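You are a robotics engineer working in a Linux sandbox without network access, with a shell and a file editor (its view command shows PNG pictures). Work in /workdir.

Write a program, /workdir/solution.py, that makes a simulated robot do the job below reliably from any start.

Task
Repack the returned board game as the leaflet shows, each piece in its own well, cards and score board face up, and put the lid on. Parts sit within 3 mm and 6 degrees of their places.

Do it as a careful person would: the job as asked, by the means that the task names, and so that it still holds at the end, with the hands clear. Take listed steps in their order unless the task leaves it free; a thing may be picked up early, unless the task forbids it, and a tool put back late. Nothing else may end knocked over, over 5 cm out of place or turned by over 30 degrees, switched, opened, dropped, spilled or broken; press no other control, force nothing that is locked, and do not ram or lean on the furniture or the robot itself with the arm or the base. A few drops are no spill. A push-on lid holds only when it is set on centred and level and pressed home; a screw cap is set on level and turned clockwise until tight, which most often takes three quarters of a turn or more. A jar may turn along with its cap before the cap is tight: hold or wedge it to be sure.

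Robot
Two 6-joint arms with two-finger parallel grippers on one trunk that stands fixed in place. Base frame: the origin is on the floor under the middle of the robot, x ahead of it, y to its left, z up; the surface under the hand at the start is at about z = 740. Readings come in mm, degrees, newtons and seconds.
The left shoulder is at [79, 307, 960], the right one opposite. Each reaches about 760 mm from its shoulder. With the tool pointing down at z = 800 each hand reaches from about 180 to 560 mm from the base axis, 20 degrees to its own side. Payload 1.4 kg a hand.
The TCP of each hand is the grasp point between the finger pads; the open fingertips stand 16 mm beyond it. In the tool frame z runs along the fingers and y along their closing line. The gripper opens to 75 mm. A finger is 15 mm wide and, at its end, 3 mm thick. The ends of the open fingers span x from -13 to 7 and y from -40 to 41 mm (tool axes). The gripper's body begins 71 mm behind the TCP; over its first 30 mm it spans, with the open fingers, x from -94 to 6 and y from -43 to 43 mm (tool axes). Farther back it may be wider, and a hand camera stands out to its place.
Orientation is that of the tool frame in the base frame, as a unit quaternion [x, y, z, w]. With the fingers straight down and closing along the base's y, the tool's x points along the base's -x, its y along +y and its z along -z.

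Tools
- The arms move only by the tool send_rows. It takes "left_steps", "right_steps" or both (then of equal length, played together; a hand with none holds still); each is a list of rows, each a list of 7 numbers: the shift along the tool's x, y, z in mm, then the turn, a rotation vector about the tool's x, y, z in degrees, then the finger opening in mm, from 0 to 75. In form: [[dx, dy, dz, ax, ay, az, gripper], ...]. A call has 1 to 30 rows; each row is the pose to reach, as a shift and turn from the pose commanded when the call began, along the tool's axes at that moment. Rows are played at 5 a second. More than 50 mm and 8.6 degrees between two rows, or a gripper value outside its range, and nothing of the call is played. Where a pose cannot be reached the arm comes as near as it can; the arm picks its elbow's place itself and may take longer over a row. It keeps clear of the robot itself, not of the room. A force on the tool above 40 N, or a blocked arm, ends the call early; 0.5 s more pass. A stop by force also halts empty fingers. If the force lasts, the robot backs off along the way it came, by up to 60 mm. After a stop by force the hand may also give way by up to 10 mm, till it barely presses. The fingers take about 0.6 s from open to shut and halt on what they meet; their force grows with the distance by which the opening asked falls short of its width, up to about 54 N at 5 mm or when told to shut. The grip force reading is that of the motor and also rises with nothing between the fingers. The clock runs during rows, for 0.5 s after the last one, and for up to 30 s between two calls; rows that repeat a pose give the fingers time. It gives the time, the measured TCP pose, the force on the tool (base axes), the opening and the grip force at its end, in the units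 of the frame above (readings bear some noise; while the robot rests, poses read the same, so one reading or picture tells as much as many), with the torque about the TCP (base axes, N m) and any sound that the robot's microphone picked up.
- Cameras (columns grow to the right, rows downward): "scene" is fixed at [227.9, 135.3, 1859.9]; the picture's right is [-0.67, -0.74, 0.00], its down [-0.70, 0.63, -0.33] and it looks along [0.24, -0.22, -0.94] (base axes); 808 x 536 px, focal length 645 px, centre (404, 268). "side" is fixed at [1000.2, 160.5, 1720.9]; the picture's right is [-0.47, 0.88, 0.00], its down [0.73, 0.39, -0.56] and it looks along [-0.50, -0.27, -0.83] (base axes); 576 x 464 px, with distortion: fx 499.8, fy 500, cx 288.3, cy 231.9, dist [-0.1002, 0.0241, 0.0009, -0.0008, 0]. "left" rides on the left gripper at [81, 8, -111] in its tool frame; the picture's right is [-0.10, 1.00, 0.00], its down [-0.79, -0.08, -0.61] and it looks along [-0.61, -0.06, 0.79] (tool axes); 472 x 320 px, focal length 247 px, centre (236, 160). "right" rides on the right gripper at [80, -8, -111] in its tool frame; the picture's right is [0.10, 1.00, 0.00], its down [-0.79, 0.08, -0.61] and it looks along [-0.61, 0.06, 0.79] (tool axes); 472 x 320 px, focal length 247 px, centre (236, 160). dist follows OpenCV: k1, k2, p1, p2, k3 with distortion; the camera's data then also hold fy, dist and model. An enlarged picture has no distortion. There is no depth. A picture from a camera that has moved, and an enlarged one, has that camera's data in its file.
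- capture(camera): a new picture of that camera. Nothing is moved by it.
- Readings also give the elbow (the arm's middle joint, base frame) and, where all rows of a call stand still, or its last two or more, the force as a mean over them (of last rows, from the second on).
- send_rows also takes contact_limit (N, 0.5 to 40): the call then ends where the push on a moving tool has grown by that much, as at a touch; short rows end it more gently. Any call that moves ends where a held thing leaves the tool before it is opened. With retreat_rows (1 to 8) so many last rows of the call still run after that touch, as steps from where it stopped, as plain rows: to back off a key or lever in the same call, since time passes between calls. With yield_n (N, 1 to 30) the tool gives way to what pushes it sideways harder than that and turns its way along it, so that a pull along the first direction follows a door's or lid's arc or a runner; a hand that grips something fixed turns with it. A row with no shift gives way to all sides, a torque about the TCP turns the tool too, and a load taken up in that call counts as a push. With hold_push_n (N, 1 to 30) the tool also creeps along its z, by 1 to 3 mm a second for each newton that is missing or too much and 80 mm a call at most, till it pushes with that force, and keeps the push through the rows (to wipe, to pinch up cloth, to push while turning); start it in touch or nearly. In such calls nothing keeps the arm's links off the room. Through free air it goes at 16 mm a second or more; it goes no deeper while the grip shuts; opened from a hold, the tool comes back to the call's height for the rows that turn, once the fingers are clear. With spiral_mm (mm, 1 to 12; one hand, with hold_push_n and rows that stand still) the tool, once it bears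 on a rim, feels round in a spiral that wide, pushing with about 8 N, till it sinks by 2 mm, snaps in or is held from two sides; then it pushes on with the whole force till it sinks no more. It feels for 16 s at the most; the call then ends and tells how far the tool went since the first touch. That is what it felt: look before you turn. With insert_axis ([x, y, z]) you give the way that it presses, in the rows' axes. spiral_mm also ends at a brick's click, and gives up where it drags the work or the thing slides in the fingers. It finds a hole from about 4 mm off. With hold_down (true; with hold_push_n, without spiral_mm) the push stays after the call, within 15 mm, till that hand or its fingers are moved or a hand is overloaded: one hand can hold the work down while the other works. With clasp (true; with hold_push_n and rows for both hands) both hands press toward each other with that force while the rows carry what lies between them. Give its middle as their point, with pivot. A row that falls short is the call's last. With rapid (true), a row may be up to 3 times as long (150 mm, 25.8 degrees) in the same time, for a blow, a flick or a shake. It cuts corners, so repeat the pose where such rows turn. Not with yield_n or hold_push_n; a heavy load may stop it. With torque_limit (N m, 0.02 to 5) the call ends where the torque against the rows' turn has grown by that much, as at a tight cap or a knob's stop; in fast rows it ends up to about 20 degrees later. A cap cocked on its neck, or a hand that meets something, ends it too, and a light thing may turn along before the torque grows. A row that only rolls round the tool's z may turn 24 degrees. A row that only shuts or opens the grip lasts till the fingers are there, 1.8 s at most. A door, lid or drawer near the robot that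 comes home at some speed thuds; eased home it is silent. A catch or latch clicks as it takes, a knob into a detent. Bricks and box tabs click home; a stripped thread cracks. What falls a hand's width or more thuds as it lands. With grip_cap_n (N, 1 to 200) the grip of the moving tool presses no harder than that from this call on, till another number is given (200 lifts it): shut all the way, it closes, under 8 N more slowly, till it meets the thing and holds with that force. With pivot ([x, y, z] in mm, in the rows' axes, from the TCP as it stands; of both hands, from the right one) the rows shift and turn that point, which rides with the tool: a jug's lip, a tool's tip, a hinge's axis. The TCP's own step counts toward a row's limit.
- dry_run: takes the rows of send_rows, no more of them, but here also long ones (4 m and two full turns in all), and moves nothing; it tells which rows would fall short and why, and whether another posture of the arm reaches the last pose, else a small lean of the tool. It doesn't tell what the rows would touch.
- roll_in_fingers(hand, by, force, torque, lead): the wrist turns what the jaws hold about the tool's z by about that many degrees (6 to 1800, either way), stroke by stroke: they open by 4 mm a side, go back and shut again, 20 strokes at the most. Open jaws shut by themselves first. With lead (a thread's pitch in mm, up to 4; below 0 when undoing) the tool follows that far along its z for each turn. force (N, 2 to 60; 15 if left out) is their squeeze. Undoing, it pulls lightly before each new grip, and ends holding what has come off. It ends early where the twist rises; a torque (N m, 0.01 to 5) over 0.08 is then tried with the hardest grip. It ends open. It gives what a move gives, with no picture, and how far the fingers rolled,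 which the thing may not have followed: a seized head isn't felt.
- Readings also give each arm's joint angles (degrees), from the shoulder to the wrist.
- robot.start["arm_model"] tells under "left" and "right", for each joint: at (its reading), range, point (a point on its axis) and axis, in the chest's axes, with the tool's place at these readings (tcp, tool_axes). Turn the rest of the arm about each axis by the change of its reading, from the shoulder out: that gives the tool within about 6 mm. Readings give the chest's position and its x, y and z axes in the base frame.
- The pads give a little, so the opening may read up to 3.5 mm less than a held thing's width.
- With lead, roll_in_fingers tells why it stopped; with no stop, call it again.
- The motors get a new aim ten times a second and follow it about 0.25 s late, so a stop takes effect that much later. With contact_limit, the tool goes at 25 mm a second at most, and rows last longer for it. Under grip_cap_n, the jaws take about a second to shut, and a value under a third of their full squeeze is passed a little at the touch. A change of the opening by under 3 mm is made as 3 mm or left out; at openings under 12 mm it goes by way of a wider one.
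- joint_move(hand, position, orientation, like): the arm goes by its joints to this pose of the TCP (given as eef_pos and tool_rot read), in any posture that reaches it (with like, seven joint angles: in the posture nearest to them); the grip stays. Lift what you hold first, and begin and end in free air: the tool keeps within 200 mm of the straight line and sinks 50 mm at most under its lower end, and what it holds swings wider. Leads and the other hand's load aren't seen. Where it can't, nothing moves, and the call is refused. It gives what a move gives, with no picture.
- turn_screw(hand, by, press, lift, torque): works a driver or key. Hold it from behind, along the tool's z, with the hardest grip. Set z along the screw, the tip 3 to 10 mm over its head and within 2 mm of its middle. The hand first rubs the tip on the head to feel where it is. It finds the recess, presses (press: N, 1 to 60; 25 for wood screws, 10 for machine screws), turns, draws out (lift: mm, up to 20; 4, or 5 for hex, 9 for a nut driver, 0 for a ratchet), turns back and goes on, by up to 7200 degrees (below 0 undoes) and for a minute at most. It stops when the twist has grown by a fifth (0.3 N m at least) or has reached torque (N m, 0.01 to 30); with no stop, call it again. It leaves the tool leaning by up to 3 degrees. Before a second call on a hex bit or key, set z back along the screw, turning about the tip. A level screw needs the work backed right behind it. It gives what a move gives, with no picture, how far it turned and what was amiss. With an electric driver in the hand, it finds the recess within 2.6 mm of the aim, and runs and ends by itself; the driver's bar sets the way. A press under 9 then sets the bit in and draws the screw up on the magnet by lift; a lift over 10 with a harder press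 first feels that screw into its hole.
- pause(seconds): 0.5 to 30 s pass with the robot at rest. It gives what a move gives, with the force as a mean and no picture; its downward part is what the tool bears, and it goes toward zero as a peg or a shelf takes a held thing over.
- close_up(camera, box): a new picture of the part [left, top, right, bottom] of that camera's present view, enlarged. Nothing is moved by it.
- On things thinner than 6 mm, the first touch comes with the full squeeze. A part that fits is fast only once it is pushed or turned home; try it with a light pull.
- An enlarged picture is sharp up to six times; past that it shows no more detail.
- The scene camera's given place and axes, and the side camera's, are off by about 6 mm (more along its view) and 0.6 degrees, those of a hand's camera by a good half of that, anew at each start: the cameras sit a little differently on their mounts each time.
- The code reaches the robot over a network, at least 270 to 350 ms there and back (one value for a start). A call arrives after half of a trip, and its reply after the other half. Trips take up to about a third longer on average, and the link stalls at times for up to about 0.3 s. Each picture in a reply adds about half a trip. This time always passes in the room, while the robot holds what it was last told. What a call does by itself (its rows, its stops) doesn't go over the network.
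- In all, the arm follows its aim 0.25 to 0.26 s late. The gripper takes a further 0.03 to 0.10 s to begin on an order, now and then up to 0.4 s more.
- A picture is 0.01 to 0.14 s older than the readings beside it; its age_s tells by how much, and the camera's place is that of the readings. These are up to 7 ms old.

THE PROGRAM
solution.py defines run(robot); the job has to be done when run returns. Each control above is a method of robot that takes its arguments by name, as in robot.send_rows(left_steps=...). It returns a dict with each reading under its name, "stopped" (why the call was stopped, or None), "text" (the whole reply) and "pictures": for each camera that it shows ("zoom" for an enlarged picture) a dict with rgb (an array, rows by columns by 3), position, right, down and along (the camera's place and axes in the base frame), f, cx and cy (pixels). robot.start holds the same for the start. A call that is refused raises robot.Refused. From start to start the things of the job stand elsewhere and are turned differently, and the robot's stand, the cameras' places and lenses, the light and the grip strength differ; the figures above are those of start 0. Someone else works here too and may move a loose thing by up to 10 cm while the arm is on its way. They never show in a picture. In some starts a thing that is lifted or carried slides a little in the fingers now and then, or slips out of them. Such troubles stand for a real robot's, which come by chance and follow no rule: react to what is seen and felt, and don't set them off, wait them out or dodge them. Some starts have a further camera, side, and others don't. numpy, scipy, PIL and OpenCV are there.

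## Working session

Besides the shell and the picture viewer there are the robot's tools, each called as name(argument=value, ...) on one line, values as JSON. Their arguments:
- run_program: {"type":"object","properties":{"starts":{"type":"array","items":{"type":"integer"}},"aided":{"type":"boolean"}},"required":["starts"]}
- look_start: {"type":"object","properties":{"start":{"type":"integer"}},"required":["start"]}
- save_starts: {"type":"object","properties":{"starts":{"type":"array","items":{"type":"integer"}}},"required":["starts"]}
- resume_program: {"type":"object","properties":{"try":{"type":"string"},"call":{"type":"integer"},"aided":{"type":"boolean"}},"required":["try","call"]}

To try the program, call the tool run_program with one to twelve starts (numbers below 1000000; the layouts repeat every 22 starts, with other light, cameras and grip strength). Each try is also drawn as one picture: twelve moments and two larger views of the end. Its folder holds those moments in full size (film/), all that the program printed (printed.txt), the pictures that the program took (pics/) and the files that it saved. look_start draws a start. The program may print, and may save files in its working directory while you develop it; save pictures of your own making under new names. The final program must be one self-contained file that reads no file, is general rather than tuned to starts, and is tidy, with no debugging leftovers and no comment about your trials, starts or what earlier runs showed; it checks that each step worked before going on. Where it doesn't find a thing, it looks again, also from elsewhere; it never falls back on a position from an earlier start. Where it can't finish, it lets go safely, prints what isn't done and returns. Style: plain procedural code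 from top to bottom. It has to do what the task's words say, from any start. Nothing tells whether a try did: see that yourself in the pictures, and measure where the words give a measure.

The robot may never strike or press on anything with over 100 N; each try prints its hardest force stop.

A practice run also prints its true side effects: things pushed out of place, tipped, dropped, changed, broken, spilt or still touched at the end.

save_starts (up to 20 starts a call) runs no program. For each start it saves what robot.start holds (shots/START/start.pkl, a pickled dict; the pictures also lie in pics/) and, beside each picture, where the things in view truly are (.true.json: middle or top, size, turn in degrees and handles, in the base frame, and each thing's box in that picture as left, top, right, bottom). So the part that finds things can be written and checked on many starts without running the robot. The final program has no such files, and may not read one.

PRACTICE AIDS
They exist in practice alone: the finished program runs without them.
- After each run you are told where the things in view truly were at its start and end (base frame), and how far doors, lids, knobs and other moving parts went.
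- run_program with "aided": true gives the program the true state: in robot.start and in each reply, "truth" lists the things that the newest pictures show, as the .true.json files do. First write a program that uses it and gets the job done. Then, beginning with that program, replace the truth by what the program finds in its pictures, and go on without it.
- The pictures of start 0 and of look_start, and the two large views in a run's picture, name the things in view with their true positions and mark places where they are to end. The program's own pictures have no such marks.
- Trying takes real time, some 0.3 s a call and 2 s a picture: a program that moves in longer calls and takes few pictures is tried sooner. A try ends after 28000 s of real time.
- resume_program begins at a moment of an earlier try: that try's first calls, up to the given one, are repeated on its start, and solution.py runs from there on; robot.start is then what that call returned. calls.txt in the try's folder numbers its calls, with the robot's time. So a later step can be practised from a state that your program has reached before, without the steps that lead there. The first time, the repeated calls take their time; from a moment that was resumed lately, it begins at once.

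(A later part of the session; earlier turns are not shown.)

```bash
cd /workdir && wc -l src/*.py && ls runs | tail -5 && cat dev/build.py && grep -n "def way_to_seat" -A75 src/p7_plan.py src/p8_pieces.py | head -140
```

```text
   105 src/p0_head.py
   114 src/p1_arm.py
   181 src/p2_things.py
   153 src/p3_belief.py
   361 src/p4_sight.py
   264 src/p5_motion.py
   351 src/p6_search.py
   175 src/p7_plan.py
   453 src/p8_pieces.py
   325 src/p9_box.py
    81 src/pz_run.py
  2563 total
059_start127
059_start128
059_start129
059_start130
059_start131
import sys,glob,re
final='final' in sys.argv
src=''.join(open(f).read() for f in sorted(glob.glob('/workdir/src/p*.py')))
if final: src=''.join(l for l in src.splitlines(True) if '#DBG' not in l)
else: src+='\n\n'+open('/workdir/dev/dbg.py').read()
src=src.rstrip()+'\n'
for a in sys.argv[1:]:
    if a.endswith('.py'): src+='\n\n'+open(a).read()
for a in sys.argv[1:]:
    if re.fullmatch(r'\d+(_\d+)?:\d+',a):
        r,n=a.split(':'); n=int(n); r,_,s=r.partition('_'); d=glob.glob('/workdir/runs/%03d_start%s'%(int(r),s or '*'))[0]; src+='_D.resume=(%r,%d)\n'%(d,n); print(d)
open('/workdir/solution.py','w').write(src)
print(len(src.splitlines()),'lines')
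src/p7_plan.py:79:def way_to_seat(w, hand, piece, grip, box, slack=0.0):
src/p7_plan.py-80-    """The cost of putting a piece into a box with a grip, and the pose in the box at which to let it go."""
src/p7_plan.py-81-    seats, opening = piece.seat @ piece.turns, grip[1] + OPEN_TO_RELEASE
src/p7_plan.py-82-    balls, depth = hand_points(opening), piece.rim - extent(piece, piece.seat)[0][2]
src/p7_plan.py-83-    # The fingertips stay above the insert, the nearer to it the shallower the well is.
src/p7_plan.py-84-    lowest = (carry(seats @ grip[0], balls[:, :3])[..., 2] - balls[:, 3]).min(1)
src/p7_plan.py-85-    drops = np.maximum(0, INSERT_TOP + np.clip(depth / 8, 1.2, 2) - lowest)
src/p7_plan.py-86-    seats[:, 2, 3] += drops
src/p7_plan.py-87-    tools = box @ seats @ grip[0]
src/p7_plan.py-88-    upright = -tools[:, 2, 2]
src/p7_plan.py-89-    fits = (upright > np.cos((26 + 4 * slack) * DEG)) & (depth - drops > 4 - slack / 2.5)
src/p7_plan.py-90-    # The camera should see the piece over the box's wall.
src/p7_plan.py-91-    corners, eyes = carry(seats, block(*piece.size)) + (0, 0, 10), (seats @ grip[0] @ w.value[hand])[:, None, :3, 3]
src/p7_plan.py-92-    crossings = corners + (eyes - corners) * np.maximum(BOX_TOP - corners[..., 2:], 0) / (eyes - corners)[..., 2:]
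src/p7_plan.py-93-    hidden = (np.abs(crossings[..., :2]) > (BOX_X - WALL, BOX_Y - WALL)).any(-1).mean(-1)
src/p7_plan.py-94-    extra = np.where(fits, 12 * (1 - upright) + 3 * hidden, np.inf)
src/p7_plan.py-95-    limits = box_limits(w, box, piece)
src/p7_plan.py-96-    if norm((box - pose_of(w, w.box))[:3]) < 5:
src/p7_plan.py-97-        limits.append((obstacles(w, [other for other in w.pieces if other.packed] + [piece, w.box]), 3, 18))
src/p7_plan.py-98-    cost, k = best_way(w, hand, approach(tools, REACH_IN[:4], True), opening, limits, extra, slack)
src/p7_plan.py-99-    return cost, seats[k]
src/p7_plan.py-100-
src/p7_plan.py-101-
src/p7_plan.py-102-def possible(options):
src/p7_plan.py-103-    """The options that can be done, cheapest first; each begins with its cost."""
src/p7_plan.py-104-    return sorted((option for option in options if np.isfinite(option[0])), key=lambda option: option[0])
src/p7_plan.py-105-
src/p7_plan.py-106-
src/p7_plan.py-107-def cheapest(*options):
src/p7_plan.py-108-    return min(options, key=lambda option: option[0])
src/p7_plan.py-109-
src/p7_plan.py-110-
src/p7_plan.py-111-def grips_on(w, piece):
src/p7_plan.py-112-    """The grips on a piece, with what they cost; in the box also those by the very fingertips.
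src/p7_plan.py-113-
src/p7_plan.py-114-    After failures the costs are shuffled, so that another grip gets its turn.
src/p7_plan.py-115-    """
src/p7_plan.py-116-    backs = (0, 3, 5.5) if is_in_box(w, pose_of(w, piece)) else (0,)
src/p7_plan.py-117-    chance = np.random.default_rng(piece.failures)
src/p7_plan.py-118-    return [(back / 3 + chance.uniform(0, np.clip(piece.failures - 1, 0, 2)), (pose @ shift(z=-back), width))
src/p7_plan.py-119-            for back in backs for pose, width in piece.grips]
src/p7_plan.py-120-
src/p7_plan.py-121-
src/p7_plan.py-122-def ways_in(w, piece, box):
src/p7_plan.py-123-    return possible((cost + way_to_seat(w, hand, piece, grip, box)[0], hand, grip)
src/p7_plan.py-124-                    for hand in HANDS for cost, grip in grips_on(w, piece))
src/p7_plan.py-125-
src/p7_plan.py-126-
src/p7_plan.py-127-def direct_plan(w, piece, pose, entries):
src/p7_plan.py-128-    """The cost, the hand and the grip with which a piece best goes from a pose into its well."""
src/p7_plan.py-129-    best = (np.inf, None, None)
src/p7_plan.py-130-    for cost, hand, grip in entries:
src/p7_plan.py-131-        if cost < best[0]:
src/p7_plan.py-132-            best = cheapest(best, (cost + way_to_thing(w, hand, piece, pose, grip)[0], hand, grip))
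src/p7_plan.py-133-    return best
src/p7_plan.py-134-
src/p7_plan.py-135-
src/p7_plan.py-136-def free_spots(w, thing, keep_clear=()):
src/p7_plan.py-137-    """Places on the mat with room for a thing, each with a cost that grows as the room shrinks."""
src/p7_plan.py-138-    points = np.c_[SPOTS, np.full(len(SPOTS), TABLE + 8)]
src/p7_plan.py-139-    solids = obstacles(w, [thing])[1:] + list(keep_clear)
src/p7_plan.py-140-    room = np.min([gaps(points, solid) for solid in solids], 0) - thing.size.max() / 2
src/p7_plan.py-141-    cost = np.where(room > 18, 2 * ramp(room, 70, 18) ** 2, np.inf)
src/p7_plan.py-142-    cost += norm(SPOTS - pose_of(w, thing)[:2, 3], axis=1) / 600
src/p7_plan.py-143-    return possible(zip(cost, SPOTS))
src/p7_plan.py-144-
src/p7_plan.py-145-
src/p7_plan.py-146-def resting_plans(w, piece, hand, grip, rest, taker, keep_clear=(), leans=LEANS):
src/p7_plan.py-147-    """The costs and poses of the best few places where a hand could put a piece down for the hand that takes it."""
src/p7_plan.py-148-    tilts = np.degrees(np.arccos(np.clip(-(rest @ piece.turns @ grip[0])[:, 2, 2], -1, 1)))
src/p7_plan.py-149-    if tilts.min() > 60 + max(leans):
src/p7_plan.py-150-        return []
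src/p7_plan.py-151-    spots = [(cost + max(abs(norm(spot - shoulder(either)[:2]) - 360) for either in (hand, taker)) / 120, spot)
src/p7_plan.py-152-             for cost, spot in free_spots(w, piece, keep_clear)]
src/p7_plan.py-153-    return possible((cost + way[0], way[1]) for cost, spot in possible(spots)[:6]
src/p7_plan.py-154-                    for pose in lying_ways(piece, rest, spot, 0.5 * piece.size.max(), 45 * DEG)
```

```bash
cd /workdir && cat src/p8_pieces.py
```

```text
# ---------------------------------------------------------------- keeping things in sight

def share_needed(thing):
    """How much of a thing's outline has to fit; one that rests on the rim of its well lies partly in the dark."""
    return 0.4 if thing.perched else 0.55


def find_again(w, view, thing, reach):
    """Matches and fits a thing that lies within reach of where it was; tells whether it is there."""
    pose, cov = pose_of(w, thing), w.cov.copy()
    on_mat = is_on_mat(thing, pose)
    matches = match(w, view, thing, [pose], reach, facing=True, ground="any")[:1]
    if on_mat:
        matches.append(best_match(w, view, thing, rest_of(thing, pose), pose, reach))

    def fit_from(start, need=np.inf):
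        moved = as_step(inv(pose) @ start)
        w.cov = cov.copy()
        mm, degrees = max(2, norm(moved[:3]) - 8), max(3, norm(moved[3:]) / DEG - 8)
        loosen(w, thing, flat_spread(mm, degrees) if on_mat else spread(mm, degrees))
        return fit(w, view, thing, start, 6 if thing.size.max() > 100 else 3.5, need)

    starts = [nearest_turn(thing, start, pose) for score, start in matches if score > 0.2] + [pose]
    dbg("  again", thing.name, [round(m[0], 2) for m in matches], [round(float(fit_from(s)), 2) for s in starts])  #DBG
    return fit_from(max(starts, key=fit_from), share_needed(thing)) >= share_needed(thing)


def follow(w, view, thing):
    """Fits a thing that should lie where it was, but may have been pushed."""
    need = share_needed(thing)
    if fit(w, view, thing, need=need, surprise=3.5 if thing is w.box else 5) >= need:
        return True
    loosen(w, thing, flat_spread(4, 2) if is_on_mat(thing, pose_of(w, thing)) else spread(3, 4))
    return fit(w, view, thing, reach=5, need=need) >= need or find_again(w, view, thing, 30)


def views_of(w, camera, thing, margin):
    """A camera's view of a thing; for the lid, which shows little but a dark side to a low hand, then the scene's."""
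    yield view_of(w, camera, thing, margin)
    if thing is w.lid and camera in HANDS:
        yield view_of(w, "scene", thing, 24)


def see(w, camera, thing, margin=8.0):
    if not any(follow(w, view, thing) for view in views_of(w, camera, thing, margin)):
        thing.found = False
        raise Trouble("the %s is not where it was" % thing.name)
    if thing is w.box:
        follow_box(w)


def follow_held(w, view, piece, need, looseness=1):
    """Fits a piece that should sit in the fingers as it did, and gives the share that fits."""
    if w.arms[piece.holder].width < piece.width / 2:
        raise Trouble("the %s has slipped out of the fingers" % piece.name)
    loosen(w, piece, spread((0.2, 0.1, 0.4), (max(0.2, piece.swivel / 12), 0.8, 0.2)) * looseness)
    return fit(w, view, piece, need=need, surprise=4)


def see_held(w, piece):
    """Looks, well above all else, how a piece sits in the fingers, and raises Slid if that has changed much."""
    hand, held, at = piece.holder, w.value[piece.name], w.index[piece.name]
    view = view_of(w, hand, piece, 14)
    share, support = follow_held(w, view, piece, np.inf), piece.support
    cov, values, pads = w.cov.copy(), dict(w.value), tool_pose(w, hand) @ shift(*PAD)
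    slides = [pads @ shift(0, 0, mm) @ turn(Y, degrees * DEG) @ turn(X, aside * DEG) @ shift(*-PAD) @ held
              for aside in (0, -12, 12) if abs(aside) < 2 * piece.swivel
              for degrees in (0, -12, 12, -26, 26) for mm in (0, 4, -4, 8, 12)]
    near = share >= (0.6 if piece.die else 0.72)
    best_start(w, view, piece, slides[:1 if near else None], spread((3, 0.3, 3), (piece.swivel, 10, 0.7)), 2.5)
    better = fit(w, view, piece)
    moved = as_step(inv(held) @ w.value[piece.name])
    beyond_doubt = moved @ inv(cov[at, at] + w.cov[at, at]) @ moved > 3.5 ** 2
    slid = as_step(shift(*-PAD) @ w.value[piece.name] @ inv(held) @ shift(*PAD))
    dbg("  slide?", round(share, 2), round(better, 2), support, piece.support, slid / spread(1, 1), np.sqrt(moved @ inv(cov[at, at] + w.cov[at, at]) @ moved).round(1))  #DBG
    if better < 0.55 or piece.support < support * (0.97 if beyond_doubt and near else 1.18):
        w.cov, w.value = cov, values
        if fit(w, view, piece, need=0.35, surprise=4) < 0.35:
            raise Trouble("the %s is not seen in the fingers" % piece.name)
    elif np.abs(slid / spread(2, 4)).max() > 1:
        dbg("SLID", slid / spread(1, 1))  #DBG
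        raise Slid("the %s has slid in the fingers" % piece.name)


def read_pips(w, view, die):
    """Notes which face a die shows and tells whether that was plain; the pips tell well how the die lies."""
    pose = inv(camera_belief(w, view.camera)[0]) @ pose_of(w, die)
    rgb = sample(view, project(view, carry(pose, np.vstack([PIP_SPOTS, BETWEEN_PIPS])))[None])[0] + 1
    paleness = rgb.min(1) / rgb.max(1)
    paleness = paleness[:9] - np.median(paleness[9:])
    shown = paleness > 0.55 * paleness.max()
    plain = shows_top(view, pose) and paleness.max() > 0.2 and shown.sum() <= 6 and (shown == shown[::-1]).all()
    if plain:
        die.lines = pips(PIP_SPOTS[shown])
    return plain


def locate(w, hand, thing):
    """Makes sure that nothing has been moved, and finds a thing exactly from the hand above it."""
    w.overview = take_view(w, "scene")
    gone = [other for other in w.things if other.found and not other.packed and not still_there(w, other)]
    if thing.die:
        thing.lines = []
    view = not gone and next((view for view in views_of(w, hand, thing, 24) if find_again(w, view, thing, 22)), None)
    if not view:
        for other in gone or [thing]:
            other.found = False
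        thing.doubted = not gone and thing.size.max() < 100
        raise Trouble("the %s is not where it was" % (gone or [thing])[0].name)
    if thing.die:
        read_pips(w, view, thing)


# ---------------------------------------------------------------- dragging things over the mat

# In which parts of its way a thing is shifted along x, shifted along y, and turned.
TIMINGS = [((0, 1), (0, 1), (0, 1)), ((0, 0.6), (0.4, 1), (0, 1)), ((0, 0.5), (0, 0.5), (0.5, 1)),
           ((0.5, 1), (0.5, 1), (0, 0.5)), ((0, 0.7), (0, 0.7), (0.3, 1)), ((0, 1), (0, 1), (0.5, 0.95)),
           ((0, 0.35), (0.3, 1), (0.3, 0.7))]
# How far below a thing's top the fingertips aim, to hold it by friction.
PUSH = 14.0


def ground_way(start, place, spin, timing):
    shares = ramp(np.linspace(0, 1, 50)[:, None], *np.transpose(timing))
    way = turn(Z, spin * shares[:, 2]) @ shift(*-start[:3, 3]) @ start
    way[:, :3, 3] = start[:3, 3] + np.r_[place - start[:2, 3], 0] * shares
    return way


def is_hit(thing, way, solids, margin):
    """Whether a thing that is dragged along a way comes nearer to a solid than the margin, and than it is."""
    balls = footprint(thing)
    return any(gap.min() < min(margin, gap[0] - 1) for gap in (clearance(way, balls, [solid]) for solid in solids))


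def dragging_plan(w, thing, way, hold, slack):
    """The hand and the grip that take a thing farthest along a way, and how many of its poses they reach."""
    grips, opening, push = hold
    grips, move = np.array(grips), (inv(way[0]) @ way[-1])[:3, 3]
    heading = move @ grips[:, :3, :3] / (norm(move) + 1)
    # A fingertip that bears down while it runs ahead of the wrist digs in.
    ahead = heading @ (50, 0, 182) + np.abs(heading[:, 1]) * opening / 2
    awkward = 2 * (1 + grips[:, 2, 2]) + 3 * ramp(ahead, 10, 50) * bool(push)
    awkward += np.random.default_rng(thing.failures).uniform(0, min(thing.failures, 4), len(grips))
    options, least = [], len(way) / (8 if thing is w.box else 1.5)
    for hand in HANDS:
        for grip, extra, cost in zip(grips, awkward, strain(w, hand, way @ grips[:, None], slack)):
            reached = int(np.argmin(np.r_[np.isfinite(cost), False]))
            options += [(cost[:end].max() + extra + 8 * (1 - end / len(way)), hand, grip, end)
                        for end in {reached, reached * 4 // 5, reached // 2} if end > least]
    held = [thing] + [piece for piece in w.pieces if piece.packed and thing is w.box]
    others, balls = obstacles(w, held), hand_points(opening)
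    for _, hand, grip, end in possible(options)[:150]:
        tools = way[:end] @ grip
        ways = approach(tools[[0, -1]], REACH_IN)
        if (np.isfinite(strain(w, hand, ways, slack)).all()
                and clearance(ways[0], balls, solids_of(w, held)).min() > -0.5
                and clearance(np.concatenate([tools, *ways]), balls, others).min() > 6 - 1.5 * slack):
            return hand, grip, end
    return None


def fingertips_on(point, yaw, tilt, roll=0):
    """The tool's pose with the lowest edge of its fingertips on a point."""
    axes = turn(Z, yaw) @ turn(Y, -tilt * DEG) @ DOWN @ turn(Z, roll * DEG)
    return shift(*point) @ axes @ shift(-FINGER_FRONT, FINGER[0, 2] * np.sign(roll), -FINGER[0, 0])


def top_grips(thing, inset=None):
    """Tool poses in a thing's frame with the fingertips on its top: at its middle, or inset from its near edges."""
    poses = []
    for yaw in around(24):
        place = np.sign(np.round([np.cos(yaw), np.sin(yaw)], 3)) * (inset - thing.size[:2] / 2) if inset else (0, 0)
        poses += [fingertips_on((*place, thing.size[2] / 2), yaw, tilt) for tilt in (10, 22, 34)]
    return poses


def drag(w, thing, ways, *holds):
    """Slides a thing along the first of some ways that a hand can follow, and tells whether there was one.

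    Each hold gives grips, an opening and a push in mm. With a push the fingers bear on the thing, else they pinch it.
    """
    for slack, hold, way in product((0, SLACK), holds, ways):
        plan = dragging_plan(w, thing, way, hold, slack)
        if plan:
            break
    else:
        return False
    (hand, grip, end), (_, opening, push) = plan, hold
    dbg("DRAG", thing.name, hand, end, way[0][:2, 3], way[end - 1][:2, 3], round(yaw_of(way[end - 1]) / DEG), grip[:3, 3], round(yaw_of(grip) / DEG), np.degrees(np.arccos(-grip[2, 2])).round())  #DBG
    take_over(w, hand)
    w.arms[hand].opening = opening
    travel(w, hand, approach(way[0] @ grip, REACH_IN)[-1])
    locate(w, hand, thing)
    for distance in (22, 3 * bool(push)):
        start = nearest_turn(thing, pose_of(w, thing), way[0])
        close_in(w, hand, shift(*PAD), approach(start @ grip, [distance])[0] @ shift(*PAD), 1.8, 2, pace=8)
        if distance > 3:
            see(w, hand, thing)
    thing.found = False
    tools = [tool_pose(w, hand)]
    if push:
        tools += between(tools[-1], raised(start @ grip, -push), 4, 3)
    else:
        set_fingers(w, hand, 0, 3, grip_cap_n=45 if thing is w.box else GRIP_FORCE)
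    for pose in way[end - 1:2:-4][::-1]:
        tools += between(tools[-1], raised(pose @ grip, -push), 9, 4)
    lead(w, {hand: tools[1:]}, 3)
    if not push:
        close_in(w, hand, inv(grip), way[end - 1], (5, 5, 50), (90, 90, 2), 2)
        set_fingers(w, hand, opening, 2)
    slide(w, hand, approach(tool_pose(w, hand), REACH_IN)[-1], 10)
    park(w, hand)
    suppose(w, thing, way[end - 1], flat_spread(15, 8))
    thing.found = find_again(w, view_of(w, "scene", thing, 50), thing, 45)
    dbg("DRAGGED", thing.found, pose_of(w, thing)[:2, 3], round(yaw_of(pose_of(w, thing)) / DEG))  #DBG
    if not thing.found:
        survey(w)
    follow_box(w)
    return True


def drag_nearer(w, thing):
    """Slides a thing that lies far out towards the robot, held anyhow, and tells whether it could."""
    start = pose_of(w, thing)
    away = min((start[:2, 3] - shoulder(hand)[:2] for hand in HANDS), key=norm)
    if norm(away) < 540 or not is_on_mat(thing, start):
        return False
    ways = [ground_way(start, start[:2, 3] - turn(Z, aside * DEG)[:2, :2] @ away * length / norm(away), 0, TIMINGS[0])
            for length in (90, 50) for aside in (0, -25, 25, -50, 50)]
    ways = [way for way in ways if not is_hit(thing, way, obstacles(w, [thing])[1:], 20)]
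    level, yaws = inv(start) @ shift(*start[:3, 3]), range(-90, 91, 10)
    pinches = [level @ pose @ shift(z=-back) for back in (0, 4)
               for pose, _ in grips(5, [(yaw, 0) for yaw in yaws], (32, 42, 49, 54.5, 58.5))]
    holds = [(pinches, min(norm(thing.size[:2]) + OPEN_TO_GRIP, 75), 0)]
    if thing.size.max() > 100:
        holds.append((top_grips(thing, 20), 14, PUSH))
    # Rolled so that its camera is out of the way, the hand lies flatter and reaches farther than it can grip.
    top = 0, 0, extent(thing, start)[1][2] - start[2, 3]
    holds.append(([level @ fingertips_on(top, yaw * DEG, tilt, roll)
                   for yaw, tilt, roll in product(yaws, (50, 56, 62), (-60, 60))], 0, 9))
    return drag(w, thing, ways, *holds)


# ---------------------------------------------------------------- handling the pieces

GRIP_FORCE = 25
CARRY_HEIGHT = BOX_TOP + 14


def pick_up(w, hand, piece, grip):
    take_over(w, hand)
    w.arms[hand].opening = opening_for(w, pose_of(w, piece), grip)
    tool = way_to_thing(w, hand, piece, pose_of(w, piece), grip)[1] @ grip[0]
    travel(w, hand, approach(tool, REACH_IN)[-1])
    locate(w, hand, piece)
    cost, pose = way_to_thing(w, hand, piece, pose_of(w, piece), grip, true_joints(w, hand, tool), SLACK)
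    if not np.isfinite(cost):
        raise Trouble("the %s cannot be gripped as planned" % piece.name)
    seize = inv(pose_of(w, piece)) @ pose @ grip[0]
    above = extent(piece, pose)[1][2] + 4 - carry(pose @ grip[0], [(0, 0, 16)])[0, 2]
    for distance, mm in ((min(above / 0.88, 40), 2.0), (0, 1.5), (0, 1.2)):
        goal = approach(pose_of(w, piece) @ seize, [distance])[0]
        close_in(w, hand, shift(*PAD), goal @ shift(*PAD), mm, 1.5, pace=8 if distance else 4)
        if mm > 1.2:
            see(w, hand, piece)
    # The shutting fingers push the piece to their middle and turn it square with their pads.
    off = as_step(shift(*-PAD) @ inv(tool_pose(w, hand)) @ pose_of(w, piece) @ seize @ shift(*PAD))
    dbg("  grip error", off / spread(1, 1))  #DBG
    held = shift(*PAD) @ as_pose(off * (1, 0, 1, 0, 1, 0)) @ shift(*-PAD) @ inv(seize)
    piece.perched = False
    set_fingers(w, hand, 0, 3, grip_cap_n=GRIP_FORCE)
    dbg("  width", w.arms[hand].width, grip[1])  #DBG
    if abs(w.arms[hand].width - grip[1] + 1) > 4.5:
        piece.found = False
        raise Trouble("the fingers missed the %s" % piece.name)
    suppose(w, piece, tool_pose(w, hand) @ held, spread((1, 0.35, 1), (1, 2, 0.7)), hand)
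    piece.width = grip[1]
    slide(w, hand, approach(tool_pose(w, hand), [22], is_in_box(w, pose))[0], 6, 0)
    rise(w, hand, CARRY_HEIGHT)


def grip_on(w, piece):
    return inv(w.value[piece.name]), piece.width


def despite_slides(w, step, piece, *details):
    """Does a step with a piece that is held, and begins it anew when the piece slides in the fingers."""
    for _ in range(5):
        try:
            see_held(w, piece)
            return step(w, piece, *details)
        except Slid:
            rise(w, piece.holder, CARRY_HEIGHT)
            if piece.name == "tub" and is_in_box(w, raised(pose_of(w, piece), -CARRY_HEIGHT)):
                # Its pale body, which tells how it leans, stands out only against the mat.
                swing(w, piece.holder, WAITING)
                loosen(w, piece, spread((2, 0, 2), (0, 8, 0)))
    raise Trouble("the %s keeps sliding in the fingers" % piece.name)


def release(w, piece, rest, doubt):
    """Opens the fingers a little, and draws the hand back from a piece that should come to rest at a pose."""
    hand = piece.holder
    suppose(w, piece, rest, doubt)
    set_fingers(w, hand, piece.width + OPEN_TO_RELEASE, 2)
    tool = tool_pose(w, hand)
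    lead(w, {hand: between(tool, approach(tool, [38])[0], 6, 2)})


def put_down(w, piece, place, watch=True):
    """Sets a piece that is held down on the mat."""
    hand = piece.holder
    cost, place, tool = way_to_rest(w, hand, piece, place, grip_on(w, piece), LEANS_AT_NEED, SLACK)
    if not np.isfinite(cost):
        raise Trouble("the %s cannot be put down as planned" % piece.name)
    travel(w, hand, approach(tool, [CARRY_HEIGHT])[0])
    if watch:
        see_held(w, piece)
    close_in(w, hand, shift(*PAD), approach(tool, [8])[0] @ shift(*PAD), 1.5, 1.5, pace=8)
    drop = extent(piece, pose_of(w, piece))[0][2] - TABLE + 2.5
    for _ in range(3):
        start = tool_pose(w, hand)
        lead(w, {hand: between(start, raised(start, -drop), 2, 2)})
        dbg("  touch", drop, (start - tool_pose(w, hand))[2, 3], w.arms[hand].force)  #DBG
        if (start - tool_pose(w, hand))[2, 3] < drop - 1.5:
            break
        drop = 3.5
    # A hand that still pushes would spring onto the mat as it opens.
    lead(w, {hand: [tool_pose(w, hand)]})
    release(w, piece, shift(*(pose_of(w, piece) - place)[:2, 3]) @ place, flat_spread(2, 3))
    see(w, hand, piece, 24)


def lay_down(w, piece):
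    """Puts a piece that is held back on the mat, however it may sit in the fingers."""
    hand, grip = piece.holder, grip_on(w, piece)
    plans = possible(plan for rest in piece.rests
                     for plan in resting_plans(w, piece, hand, grip, rest, hand, (), LEANS_AT_NEED))
    if not plans:
        raise Trouble("there is no place to put the %s down" % piece.name)
    put_down(w, piece, plans[0][1], False)


def insert(w, piece):
    """Lowers a piece that is held into its well, watching both, and lets it go there."""
    hand = piece.holder
    cost, free = way_to_seat(w, hand, piece, grip_on(w, piece), pose_of(w, w.box), SLACK)
    if not np.isfinite(cost):
        raise Trouble("the %s is not held so that it can go into its well" % piece.name)
    low, high = extent(piece, free)
    depth = piece.rim - low[2]
    turns = np.array([2, 2, np.degrees(1 / (high - low)[:2].max())]).clip(0.4, 2)

    def steer(height, aside=(0, 0), mm=0.0, tries=1, pace=1.5):
        goal = pose_of(w, w.box) @ shift(*aside, depth + height) @ free
        close_in(w, hand, w.value[piece.name], goal, mm, turns, tries, pace)

    def look(touched=False):
        """Where the piece is against the mouth of its well; it counts as higher if one end of it is."""
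        view = view_of(w, hand, piece, 22)
        if follow_held(w, view, piece, 0.35) < 0.35 and not (touched and follow_held(w, view, piece, 0.5, 4) >= 0.5):
            dbg("SLID? lost")  #DBG
            raise Slid("the %s has slid in the fingers" % piece.name)
        if touched:
            loosen(w, w.box, flat_spread(0.7, 0.25))
        if fit(w, view, w.box, need=0.6, surprise=3.5) < 0.6:
            see(w, hand, w.box)
        if piece.size.max() > 100:
            # The ends of a long piece lie out of the hand camera's view.
            view = view_of(w, "scene", w.box, 15)
            fit(w, view, w.box, need=0.5, surprise=5)
            loosen(w, piece, spread((2, 0, 0), 0))
            fit(w, view, piece, reach=5, need=0.5, surprise=5)
        dbg("  look", as_step(inv(free) @ inv(pose_of(w, w.box)) @ pose_of(w, piece))[3:] / DEG, (inv(pose_of(w, w.box)) @ pose_of(w, piece) - free)[:3, 3] - (0, 0, depth), w.arms[hand].force)  #DBG
        off = inv(pose_of(w, w.box)) @ pose_of(w, piece) - free
        return off[:3, 3] + (0, 0, max(0, (block(*piece.size) @ off[2, :3]).max() - 1.3) - depth)

    travel(w, hand, raised(pose_of(w, w.box) @ free, CARRY_HEIGHT - low[2]) @ inv(w.value[piece.name]))
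    see_held(w, piece)
    see(w, hand, w.box)
    steer(9, mm=2.0, tries=2, pace=8)
    see(w, hand, w.box)
    toward = (inv(pose_of(w, w.box)) @ tool_pose(w, hand))[:2, 0]
    for aside in np.array([0, 0, 1.0, -1.0, 0, 2.0, -2.0])[:, None] * toward:
        for _ in range(3):
            steer(2.5, aside, (0.7, 0.7, 1.2), 3, 3)
            if np.abs(look()[:2] - aside).max() < 0.9:
                break
        for height in (-1, -5):
            steer(max(height, -depth - 1), aside)
        if look(True)[2] < max(-2.8, 0.6 - depth):
            break
    else:
        raise Trouble("the %s does not go into its well" % piece.name)
    for _ in range(2):
        steer(-depth - 1, aside, (3, 3, 1.7), 1, 2)
    release(w, piece, pose_of(w, piece), spread(2, 4))
    see(w, hand, w.box)
    if not is_seated(w, hand, piece):
        raise Trouble("the %s has not settled in its well" % piece.name)


def set_aside(w, piece, entries, keep_clear=(), limit=np.inf):
    """Moves a piece to a better place on the mat, if one is found at a cost under the limit."""
    cost, hand, grip, place = staging_plan(w, piece, entries, keep_clear)
    dbg("STAGE", piece.name, round(cost, 1), hand, None if place is None else place[:3, 3])  #DBG
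    if cost < limit:
        pick_up(w, hand, piece, grip)
        despite_slides(w, put_down, piece, place)
    return cost < limit


def make_room(w, piece, keep_clear=()):
    """Moves the nearest neighbour away from a piece that cannot be gripped."""
    place = pose_of(w, piece)[:3, 3]
    others = possible((gaps(place, solids_of(w, [other])[0]), other) for other in w.pieces
                      if other is not piece and not other.packed)
    for distance, other in others:
        if distance < 190 and set_aside(w, other, [], list(keep_clear) + [(shift(*place), np.full(3, 190.0))]):
            return
    piece.found, piece.doubted = False, piece.size.max() < 100
    raise Trouble("no hand can grip the %s" % piece.name)


def pack(w, piece):
    """Takes a piece one step towards its well."""
    entries = ways_in(w, piece, pose_of(w, w.box))
    cost, hand, grip = direct_plan(w, piece, pose_of(w, piece), entries)
    dbg("PACK", piece.name, round(cost, 1), hand, grip and np.degrees(np.arccos(-(piece.seat @ grip[0])[2, 2])).round())  #DBG
    if cost > 3 and set_aside(w, piece, entries, limit=cost - 1):
        return
    if not np.isfinite(cost):
        return drag_nearer(w, piece) or make_room(w, piece)
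    pick_up(w, hand, piece, grip)
    despite_slides(w, insert, piece)


def inspect(w, pieces):
    """Looks once more whether pieces lie in their wells, before they are covered."""
    sides = []
    for _ in range(3):
        hand = look_from_new_side(w, np.mean([pose_of(w, piece)[:3, 3] for piece in pieces], 0) + (0, 0, 18), sides)
        see(w, hand or "scene", w.box)
        pieces = [piece for piece in pieces if not is_seated(w, hand or "scene", piece)]
        if not pieces:
            return
        if any(piece.found for piece in pieces):
            break
    raise Trouble("the %s is no longer in its well" % pieces[0].name)
```

```bash
cd /workdir && cat src/p9_box.py src/pz_run.py
```

```text
# ---------------------------------------------------------------- pulling the box within reach

WORK_PLACES = [(x, y) for x in (310, 340) for y in (0, 40, -40, 80, -80)]


def work_yaw(w):
    """The box is to stand across the robot's front, that way round which is nearer to how the lid lies."""
    if w.work_yaw is None:
        w.work_yaw = np.copysign(90 * DEG, yaw_of(pose_of(w, w.lid)))
    return w.work_yaw


def box_is_placed(w):
    pose, slack = pose_of(w, w.box), 25 if any(piece.packed for piece in w.pieces) else 10
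    return (abs(pose[0, 3] - 325) < 15 + slack and abs(pose[1, 3]) < 80 + slack
            and abs(wrapped(yaw_of(pose) - work_yaw(w))) < 0.6 * slack * DEG)


def box_ways(w):
    """Ways of the box to a work place, each with its cost and the pieces that stand in it."""
    start = pose_of(w, w.box)
    spin = wrapped(work_yaw(w) - yaw_of(start))
    fixed = solids_of(w, [w.lid]) + [w.leaflet]
    options = []
    for spin in [spin] + [spin - np.copysign(2 * np.pi, spin)] * int(abs(spin) > 110 * DEG):
        for x, y in WORK_PLACES:
            for timing in TIMINGS:
                way = ground_way(start, np.array([x, y]), spin, timing)
                blockers = [piece for piece in w.pieces
                            if not piece.packed and is_hit(w.box, way, solids_of(w, [piece]), 13)]
                cost = 3 * len(blockers) + 20 * is_hit(w.box, way, fixed, 8) + abs(spin) / 2
                options.append((cost + (x - 310) / 30 + (y / 60) ** 2 + 0.1 * TIMINGS.index(timing), way, blockers))
    return possible(options)


def place_box(w):
    """Takes the box one step towards a place that both hands reach well."""
    for _, way, blockers in box_ways(w)[:25]:
        dbg("BOX", round(_, 1), way[-1][:2, 3], [b.name for b in blockers])  #DBG
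        if blockers:
            swept = [(raised(pose, 20), w.box.size / 2 + 8) for pose in way[::-5]]
            for piece in blockers:
                if set_aside(w, piece, ways_in(w, piece, way[-1]), swept):
                    return
            return make_room(w, blockers[0], swept)
        if drag(w, w.box, [way], ([grip for grip, _ in w.box.grips], 20, 0)):
            return
    make_room(w, w.box)


# ---------------------------------------------------------------- the lid

SQUEEZE, HOOK_DEPTH, COCK_X, COCK_Y = 15.0, 13.0, 17.0, 19.0
BEND = np.array([0.3, 0.1, 0.1, 0.4, 1.2, 0.6]) * DEG
LID_HALF_HEIGHT, LID_GYRATION = LID_SIZE[2] / 2, 125.0
LID_TIMINGS = TIMINGS[:2] + [((0.4, 1), (0, 0.6), (0, 1))]


def clasp_tip(hand):
    """The outer edge of the inner fingertip, with which a wide open hand bears on the lid's side."""
    return np.array([1, -40.4 * HANDS[hand], 16])


def clasp_grip(w, hand, tilt, gap):
    """The tool's pose in the lid's frame, with its fingertip a gap away from the lid's side."""
    side = HANDS[hand]
    return (turn(Z, 90 * DEG - work_yaw(w)) @ shift(side * (LID_SIZE[0] / 2 + gap), 0, 8) @ turn(Y, 10 * DEG * side)
            @ turn(Z, -90 * DEG) @ turn(Y, -tilt * DEG) @ DOWN @ shift(*-clasp_tip(hand)))


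def clasp_plan(w, lid):
    """The cost of lifting the lid from a pose onto the box between both hands, and each hand's tilt."""
    seat = pose_of(w, w.box) @ w.lid.seat
    poses = np.array([lid, raised(lid, 90), raised(seat, 70), seat])
    total, tilts, solids = 0, {}, solids_of(w, [w.box]) + [w.leaflet]
    for hand in HANDS:
        options = []
        for tilt in (12, 0, 22):
            tools = np.concatenate([poses @ clasp_grip(w, hand, tilt, gap) for gap in (18, -SQUEEZE)])
            cost = strain(w, hand, tools).max() + 0.02 * abs(tilt - 12)
            if np.isfinite(cost) and clearance(tools[:2], hand_points(75), solids).min() > 8:
                options.append((cost, tilt))
        cost, tilts[hand] = min(options, default=(np.inf, 0))
        total += cost
    return total, tilts


def shove_lid(w, spin):
    """Turns the lid by shoving a side near its end with the shut fingers, and tells whether it could."""
    start, options = pose_of(w, w.lid), []
    fingers = np.array([pose @ shift(z=-6)
                        for pose, _ in grips(0, [(yaw, 0) for yaw in range(0, 360, 20)], (0, 20, 35, 50))])
    for quarter, most in product(range(4), (40 * DEG, 22 * DEG)):
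        side, (depth, length) = turn(Z, quarter * 90 * DEG), np.roll(LID_SIZE[:2] / 2, quarter)
        lever, angle = -np.sign(spin) * (length - 16), np.clip(spin, -most, most)
        pivot = start @ side @ shift(y=-LID_GYRATION ** 2 / lever)
        way = pivot @ turn(Z, np.linspace(0, angle + np.copysign(2 * DEG, spin), 50)) @ inv(pivot) @ start
        tools = side @ shift(-depth - 10, lever) @ fingers
        tools = tools[clearance(tools, hand_points(0), [(np.eye(4), LID_SIZE / 2)]) > 3]
        x, y = way[-1][:2, 3]
        if 330 < x < max(660, start[0, 3]) and abs(y) < 520 and not is_hit(w.lid, way, obstacles(w, [w.lid])[1:], 25):
            options.append((np.hypot(x - 500, y / 2) / 100 + 6 * abs(spin - angle), way, tools))
    return any(drag(w, w.lid, [way], (tools, 0, 0)) for _, way, tools in possible(options))


def bring_lid(w):
    """Takes the lid one step towards a place where both hands can lift it, even if it ends a little askew.

    If it has to turn much and there is no room for that, it is first pulled into the open.
    """
    start = pose_of(w, w.lid)
    spin = wrapped(work_yaw(w) - yaw_of(start))
    if abs(spin) < 12 * DEG:
        places = [(sum(min(clasp_plan(w, on_table(x + 10, y, work_yaw(w) + askew * DEG) @ w.lid.rests[0])[0], 5)
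                       for askew in (-7, 7)), (x, y)) for x, y in product(range(340, 581, 30), range(-260, 261, 40))]
    elif shove_lid(w, spin):
        return
    else:
        places = [(np.hypot(x - 490, abs(y) - 350) / 100, (x, y))
                  for x, y in product(range(430, 581, 30), range(-420, 421, 70))]
    places = possible((cost + norm(place - start[:2, 3]) / 500, np.array(place)) for cost, place in places
                      if cost < 10 and norm(place - start[:2, 3]) > 50)
    ways = (ground_way(start, place, spin * (abs(spin) < 12 * DEG), timing)
            for _, place in places for timing in LID_TIMINGS)
    ways = list(islice((way for way in ways if not is_hit(w.lid, way, obstacles(w, [w.lid])[1:], 16)), 12))
    if not (drag(w, w.lid, ways, (top_grips(w.lid), 75, PUSH)) or drag_nearer(w, w.lid)):
        raise Trouble("no hand can pull the lid within reach")


def pair_pose(w):
    """A frame between the two fingertips that clasp the lid."""
    left, right = (tool_pose(w, hand) @ shift(*clasp_tip(hand)) for hand in HANDS)
    across = (left - right)[:3, 3]
    ahead = np.cross(across, (left + right)[:3, 2])
    axes = np.stack([across, ahead, np.cross(across, ahead)], 1)
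    pose = shift(*(left + right)[:3, 3] / 2)
    pose[:3, :3] = axes / norm(axes, axis=0)
    return pose


def move_lid(w, goals, pace):
    """Carries the clasped lid through poses."""
    start, held = pose_of(w, w.lid), inv(pair_pose(w)) @ pose_of(w, w.lid)
    way = [start]
    for goal in goals:
        way += between(way[-1], goal, pace, pace / 2)
    lead(w, {hand: [pose @ inv(start) @ tool_pose(w, hand) for pose in way[1:]] for hand in HANDS}, 2, True)
    suppose(w, w.lid, pair_pose(w) @ held, spread(1 + 0.02 * pace * len(way), 0.5 + 0.04 * len(way)))
    for hand in HANDS:
        at = w.index[hand + " bend"]
        w.cov[at, at] += np.diag((BEND / 3) ** 2)


def see_lid(w):
    """Looks with all cameras at the box and the clasped lid, which may have swung between the fingertips.

    One picture alone may mislead, so they are weighed in that order in which they agree best.
    """
    views = [take_view(w, hand) for hand in HANDS] + [view_of(w, "scene", w.lid, 15)]
    swings = pose_of(w, w.lid) @ shift(z=8) @ turn(X, np.array([0, -5, 5, -11, 11]) * DEG) @ shift(z=-8)
    loosen(w, w.lid, spread(0, (0, 2, 0)))
    cov, values, results = w.cov, w.value, []
    for k, pose in enumerate(swings):
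        for first in range(3):
            w.cov, w.value = cov.copy(), dict(values, lid=pose)
            shares = np.array([fit(w, view, w.lid, reach=5, need=0.3, surprise=7) for view in views[first:] + views[:first]])
            results.append((0.1 * bool(k) - shares.sum(), shares, w.cov, w.value))
        if cheapest(*results)[0] < -2.1:
            break
    _, shares, w.cov, w.value = cheapest(*results)
    dbg("  orders", [(round(float(r[0]), 2)) for r in results], shares)  #DBG
    if np.sum(shares >= 0.3) < 2:
        raise Trouble("the lid is not where it should be")
    for view in views:
        fit(w, view, w.box, reach=3, need=0.6, surprise=5)
    off = as_step(inv(pose_of(w, w.box) @ w.lid.seat) @ pose_of(w, w.lid)) / spread(1, 1)  #DBG
    dbg("LID", off, [w.arms[h].force.tolist() for h in HANDS], *[w.value[h + " bend"] / DEG for h in HANDS])  #DBG


def clasp_lid(w, tilts):
    for hand in HANDS:
        w.arms[hand].opening = 75.0
        rise(w, hand)
        travel(w, hand, raised(pose_of(w, w.lid) @ clasp_grip(w, hand, tilts[hand], 18), 75))
        locate(w, hand, w.lid)
    for hand in HANDS:
        tip = shift(*clasp_tip(hand))
        for gap, height in ((14, 12), (6, 0)):
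            goal = raised(pose_of(w, w.lid) @ clasp_grip(w, hand, tilts[hand], gap), height)
            close_in(w, hand, tip, goal @ tip, 1.5, 1, pace=8)
            if height:
                see(w, hand, w.lid)
    lead(w, {hand: [pose_of(w, w.lid) @ clasp_grip(w, hand, tilts[hand], gap) for gap in np.linspace(5, -SQUEEZE, 10)]
             for hand in HANDS}, 2)
    w.clasped = True
    for hand in HANDS:
        forget(w, hand + " bend", BEND)
    loosen(w, w.lid, flat_spread(3, 1))
    see_lid(w)


def unclasp_lid(w):
    """Moves the hands apart and up."""
    outward = pair_pose(w)[:3, 0]
    w.clasped = False
    for hand in HANDS:
        forget(w, hand + " bend")
        w.value[hand + " bend"][:] = 0
    for move in (lambda side: shift(*outward * side * 14), lambda side: shift(z=70)):
        lead(w, {hand: between(tool_pose(w, hand), move(side) @ tool_pose(w, hand), 4, 2)
                 for hand, side in HANDS.items()})


def cocked(w, aside, depth, rises):
    """The lid's pose with its near left corner lowest: aside from the box's corner along x and y,
    a depth below the rim, and with the next corners along x and y higher by the rises."""
    corner = np.sign(pose_of(w, w.box)[:2, :2].T @ (-1, 1))
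    inside, outside = corner * (LID_SIZE[:2] / 2 - WALL), corner * (np.array([BOX_X, BOX_Y]) + aside)
    tilt = turn(Y, rises[0] / 2 / inside[0]) @ turn(X, -rises[1] / 2 / inside[1])
    return pose_of(w, w.box) @ shift(*outside, BOX_TOP - depth) @ tilt @ shift(*-inside, LID_HALF_HEIGHT)


def hook_lid_on(w, gap):
    """Hooks one corner of the lid over the box. Then draws it against the left wall and lowers its right end,
    and draws it against the near wall and lowers its far side."""
    for depth, pace in ((-20, 8), (-6, 2), (3, 2), (HOOK_DEPTH, 2)):
        see_lid(w)
        move_lid(w, [cocked(w, gap, depth, (COCK_X, COCK_Y))], pace)
    for steps in ([((-2, gap), (COCK_X, COCK_Y)), ((-3.5, gap), (0, COCK_Y))],
                  [((1, -2), (0, COCK_Y)), ((1, -4), (0, 0))]):
        see_lid(w)
        loosen(w, w.box, flat_spread(4, 1))
        move_lid(w, [cocked(w, aside, HOOK_DEPTH, rises) for aside, rises in steps], 1)
    for _ in range(3):
        see_lid(w)
        height, lean = lid_height(w)
        if height < 5 or height + 100 * lean > LID_SIZE[2] - WALL - 2:
            break
        lid = pose_of(w, w.lid)
        move_lid(w, [on_table(*lid[:2, 3], yaw_of(lid)) @ raised(w.lid.seat, max(height - 12, 1))], 2)
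    if height >= 15:
        raise Trouble("the lid does not go over the box")


def lid_height(w):
    """How high the lid is above its seat, and how far it leans."""
    lid = pose_of(w, w.lid)
    return lid[2, 3] - TABLE - w.lid.seat[2, 3], np.arccos(min(lid[2, 2], 1))


def lift_lid_on(w, tilts):
    """Lifts the lid between both hands and sets it on the box; if it does not go on, it is laid down again."""
    for hand in HANDS:
        park(w, hand)
    see(w, "scene", w.box, 20)
    clasp_lid(w, tilts)
    lying = pose_of(w, w.lid)
    lifted = raised(lying, TABLE + CARRY_HEIGHT + 10 + LID_HALF_HEIGHT - lying[2, 3])
    try:
        for _ in range(2):
            move_lid(w, [lifted], 6)
        hook_lid_on(w, 3 + w.lid.tries / 3)
    except Trouble:
        move_lid(w, [raised(pose_of(w, w.lid), lifted[2, 3] - pose_of(w, w.lid)[2, 3]), lifted, raised(lying, 12)], 6)
        move_lid(w, [raised(lying, -2)], 2)
        raise
    unclasp_lid(w)
    suppose(w, w.lid, pose_of(w, w.lid), spread((1, 1, 5), 1.5))


def press_lid(w):
    """Presses the lid home with two fingertips, and looks whether it is."""
    lid = pose_of(w, w.lid)
    ways = approach(lid @ np.array(top_grips(w.lid)), REACH_IN)
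    _, k, hand = min((*best_way(w, hand, ways, 75, [(obstacles(w, w.things), 3, 18)]), hand) for hand in HANDS)
    grip = top_grips(w.lid)[k]
    take_over(w, hand)
    travel(w, hand, approach(lid @ grip, REACH_IN)[-1])
    see(w, hand, w.lid)
    lid = pose_of(w, w.lid)
    home = on_table(*lid[:2, 3], yaw_of(lid)) @ w.lid.seat
    close_in(w, hand, np.eye(4), raised(lid @ grip, 2), 2, 2, pace=8)
    tool = tool_pose(w, hand)
    lead(w, {hand: between(tool, raised(home @ grip, -10), 2, 2)}, 4)
    dbg("PRESS", w.arms[hand].force, (tool - tool_pose(w, hand))[:3, 3])  #DBG
    slide(w, hand, approach(tool, REACH_IN)[-1], 8)
    suppose(w, w.lid, home, spread((2, 2, 4), 1.5))
    see(w, hand, w.lid)
    park(w, hand)
    see(w, "scene", w.lid, 20)
    height, lean = lid_height(w)
    dbg("HOME", height, lean / DEG)  #DBG
    w.lid.packed = abs(height) < 2.5 and lean < 1.2 * DEG


def check_board(w):
    """Looks from above, with the hands out of the way, whether the score board lies within its fence."""
    board = w.pieces[-1]
    for hand in HANDS:
        park(w, hand)
    see(w, "scene", w.box, 20)
    seat, view = pose_of(w, board), view_of(w, "scene", board, 15)
    best_start(w, view, board, [seat @ shift(x) for x in (0, -3, 3, -6, 6)], spread((1.5, 1.5, 3), 1), 2)
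    seen = fit(w, view, board) >= 0.45
    if not seen or norm((pose_of(w, board) - seat)[:2, 3]) > 2.8:
        # At first a hand takes a closer look; if the doubt comes back, the board is set in anew.
        board.packed, board.found = False, seen and board.failures > 0
        raise Trouble("the score board does not lie within its fence")
    dbg("BOARD", (pose_of(w, board) - seat)[:3, 3])  #DBG


def close_box(w):
    """Takes the lid one step towards its place on the box."""
    if is_in_box(w, pose_of(w, w.lid)) and lid_height(w)[0] < 15:
        return press_lid(w)
    if not is_in_box(w, pose_of(w, w.lid)):
        check_board(w)
    cost, tilts = clasp_plan(w, pose_of(w, w.lid))
    dbg("CLASP", round(cost, 1), tilts, pose_of(w, w.lid)[:3, 3], yaw_of(pose_of(w, w.lid)) / DEG)  #DBG
    if cost > 1 + w.lid.tries / 2:
        return bring_lid(w)
    lift_lid_on(w, tilts)
    press_lid(w)


# ---------------------------------------------------------------- the job

def free_hands(w):
    """Opens the hands, unless they still hold a piece."""
    if w.clasped:
        unclasp_lid(w)
        w.lid.found = False
    for hand, arm in w.arms.items():
        if abs(arm.width - arm.opening) > 3:
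            set_fingers(w, hand, arm.opening, 2)
        piece = held_by(w, hand)
        if piece and arm.width < piece.width / 2:
            suppose(w, piece, pose_of(w, piece), spread(5, 5))
            piece.found = False
        if arm.opening == 0 and not held_by(w, hand):
            set_fingers(w, hand, arm.width + 10, 2)


def next_thing(w):
    """The thing whose turn it is."""
    if w.box.found and not box_is_placed(w):
        return w.box
    return next(thing for thing in w.pieces + [w.lid] if not thing.packed)


def next_step(w):
    """Does the first thing that is still to do."""
    for piece in w.pieces:
        if piece.holder:
            return lay_down(w, piece)
    missing = [thing.name for thing in w.things if not thing.found]
    if missing:
        raise Trouble("not found: " + ", ".join(missing))
    thing = next_thing(w)
    thing.tries += 1
    if thing is w.box:
        return place_box(w)
    if thing is w.lid:
        return close_box(w)
    if thing is w.pieces[-1]:
        inspect(w, w.pieces[:-1])
    pack(w, thing)


def finish(w):
    """Puts down what is still held and takes the hands away."""
    for hand in HANDS:
        for _ in range(3):
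            with suppress(Trouble):
                free_hands(w)
                if held_by(w, hand):
                    lay_down(w, held_by(w, hand))
                park(w, hand)
                break


def run(robot):
    robot = _Count(robot)  #DBG
    w = new_world(robot)
    look_round = True
    look_round = dbg_load(w)  #DBG
    while not w.lid.packed and all(thing.failures < 7 and thing.tries < 14 for thing in w.things):
        try:
            if look_round:
                free_hands(w)
                survey(w)
                dbg_state(w)  #DBG
            look_round = False
            dbg_save(w)  #DBG
            next_step(w)
        except Trouble as trouble:
            print("Trouble: %s." % trouble)
            dbg("TROUBLE", trouble)  #DBG
            next_thing(w).failures += 1
            next_thing(w).failures += 2 * ("not found" in str(trouble))  #DBG
            look_round = True
    finish(w)
    left = [thing.name for thing in w.pieces + [w.lid] if not thing.packed]
    print("Not done: %s." % ", ".join(left) if left else "The game is packed and its lid is on.")
```

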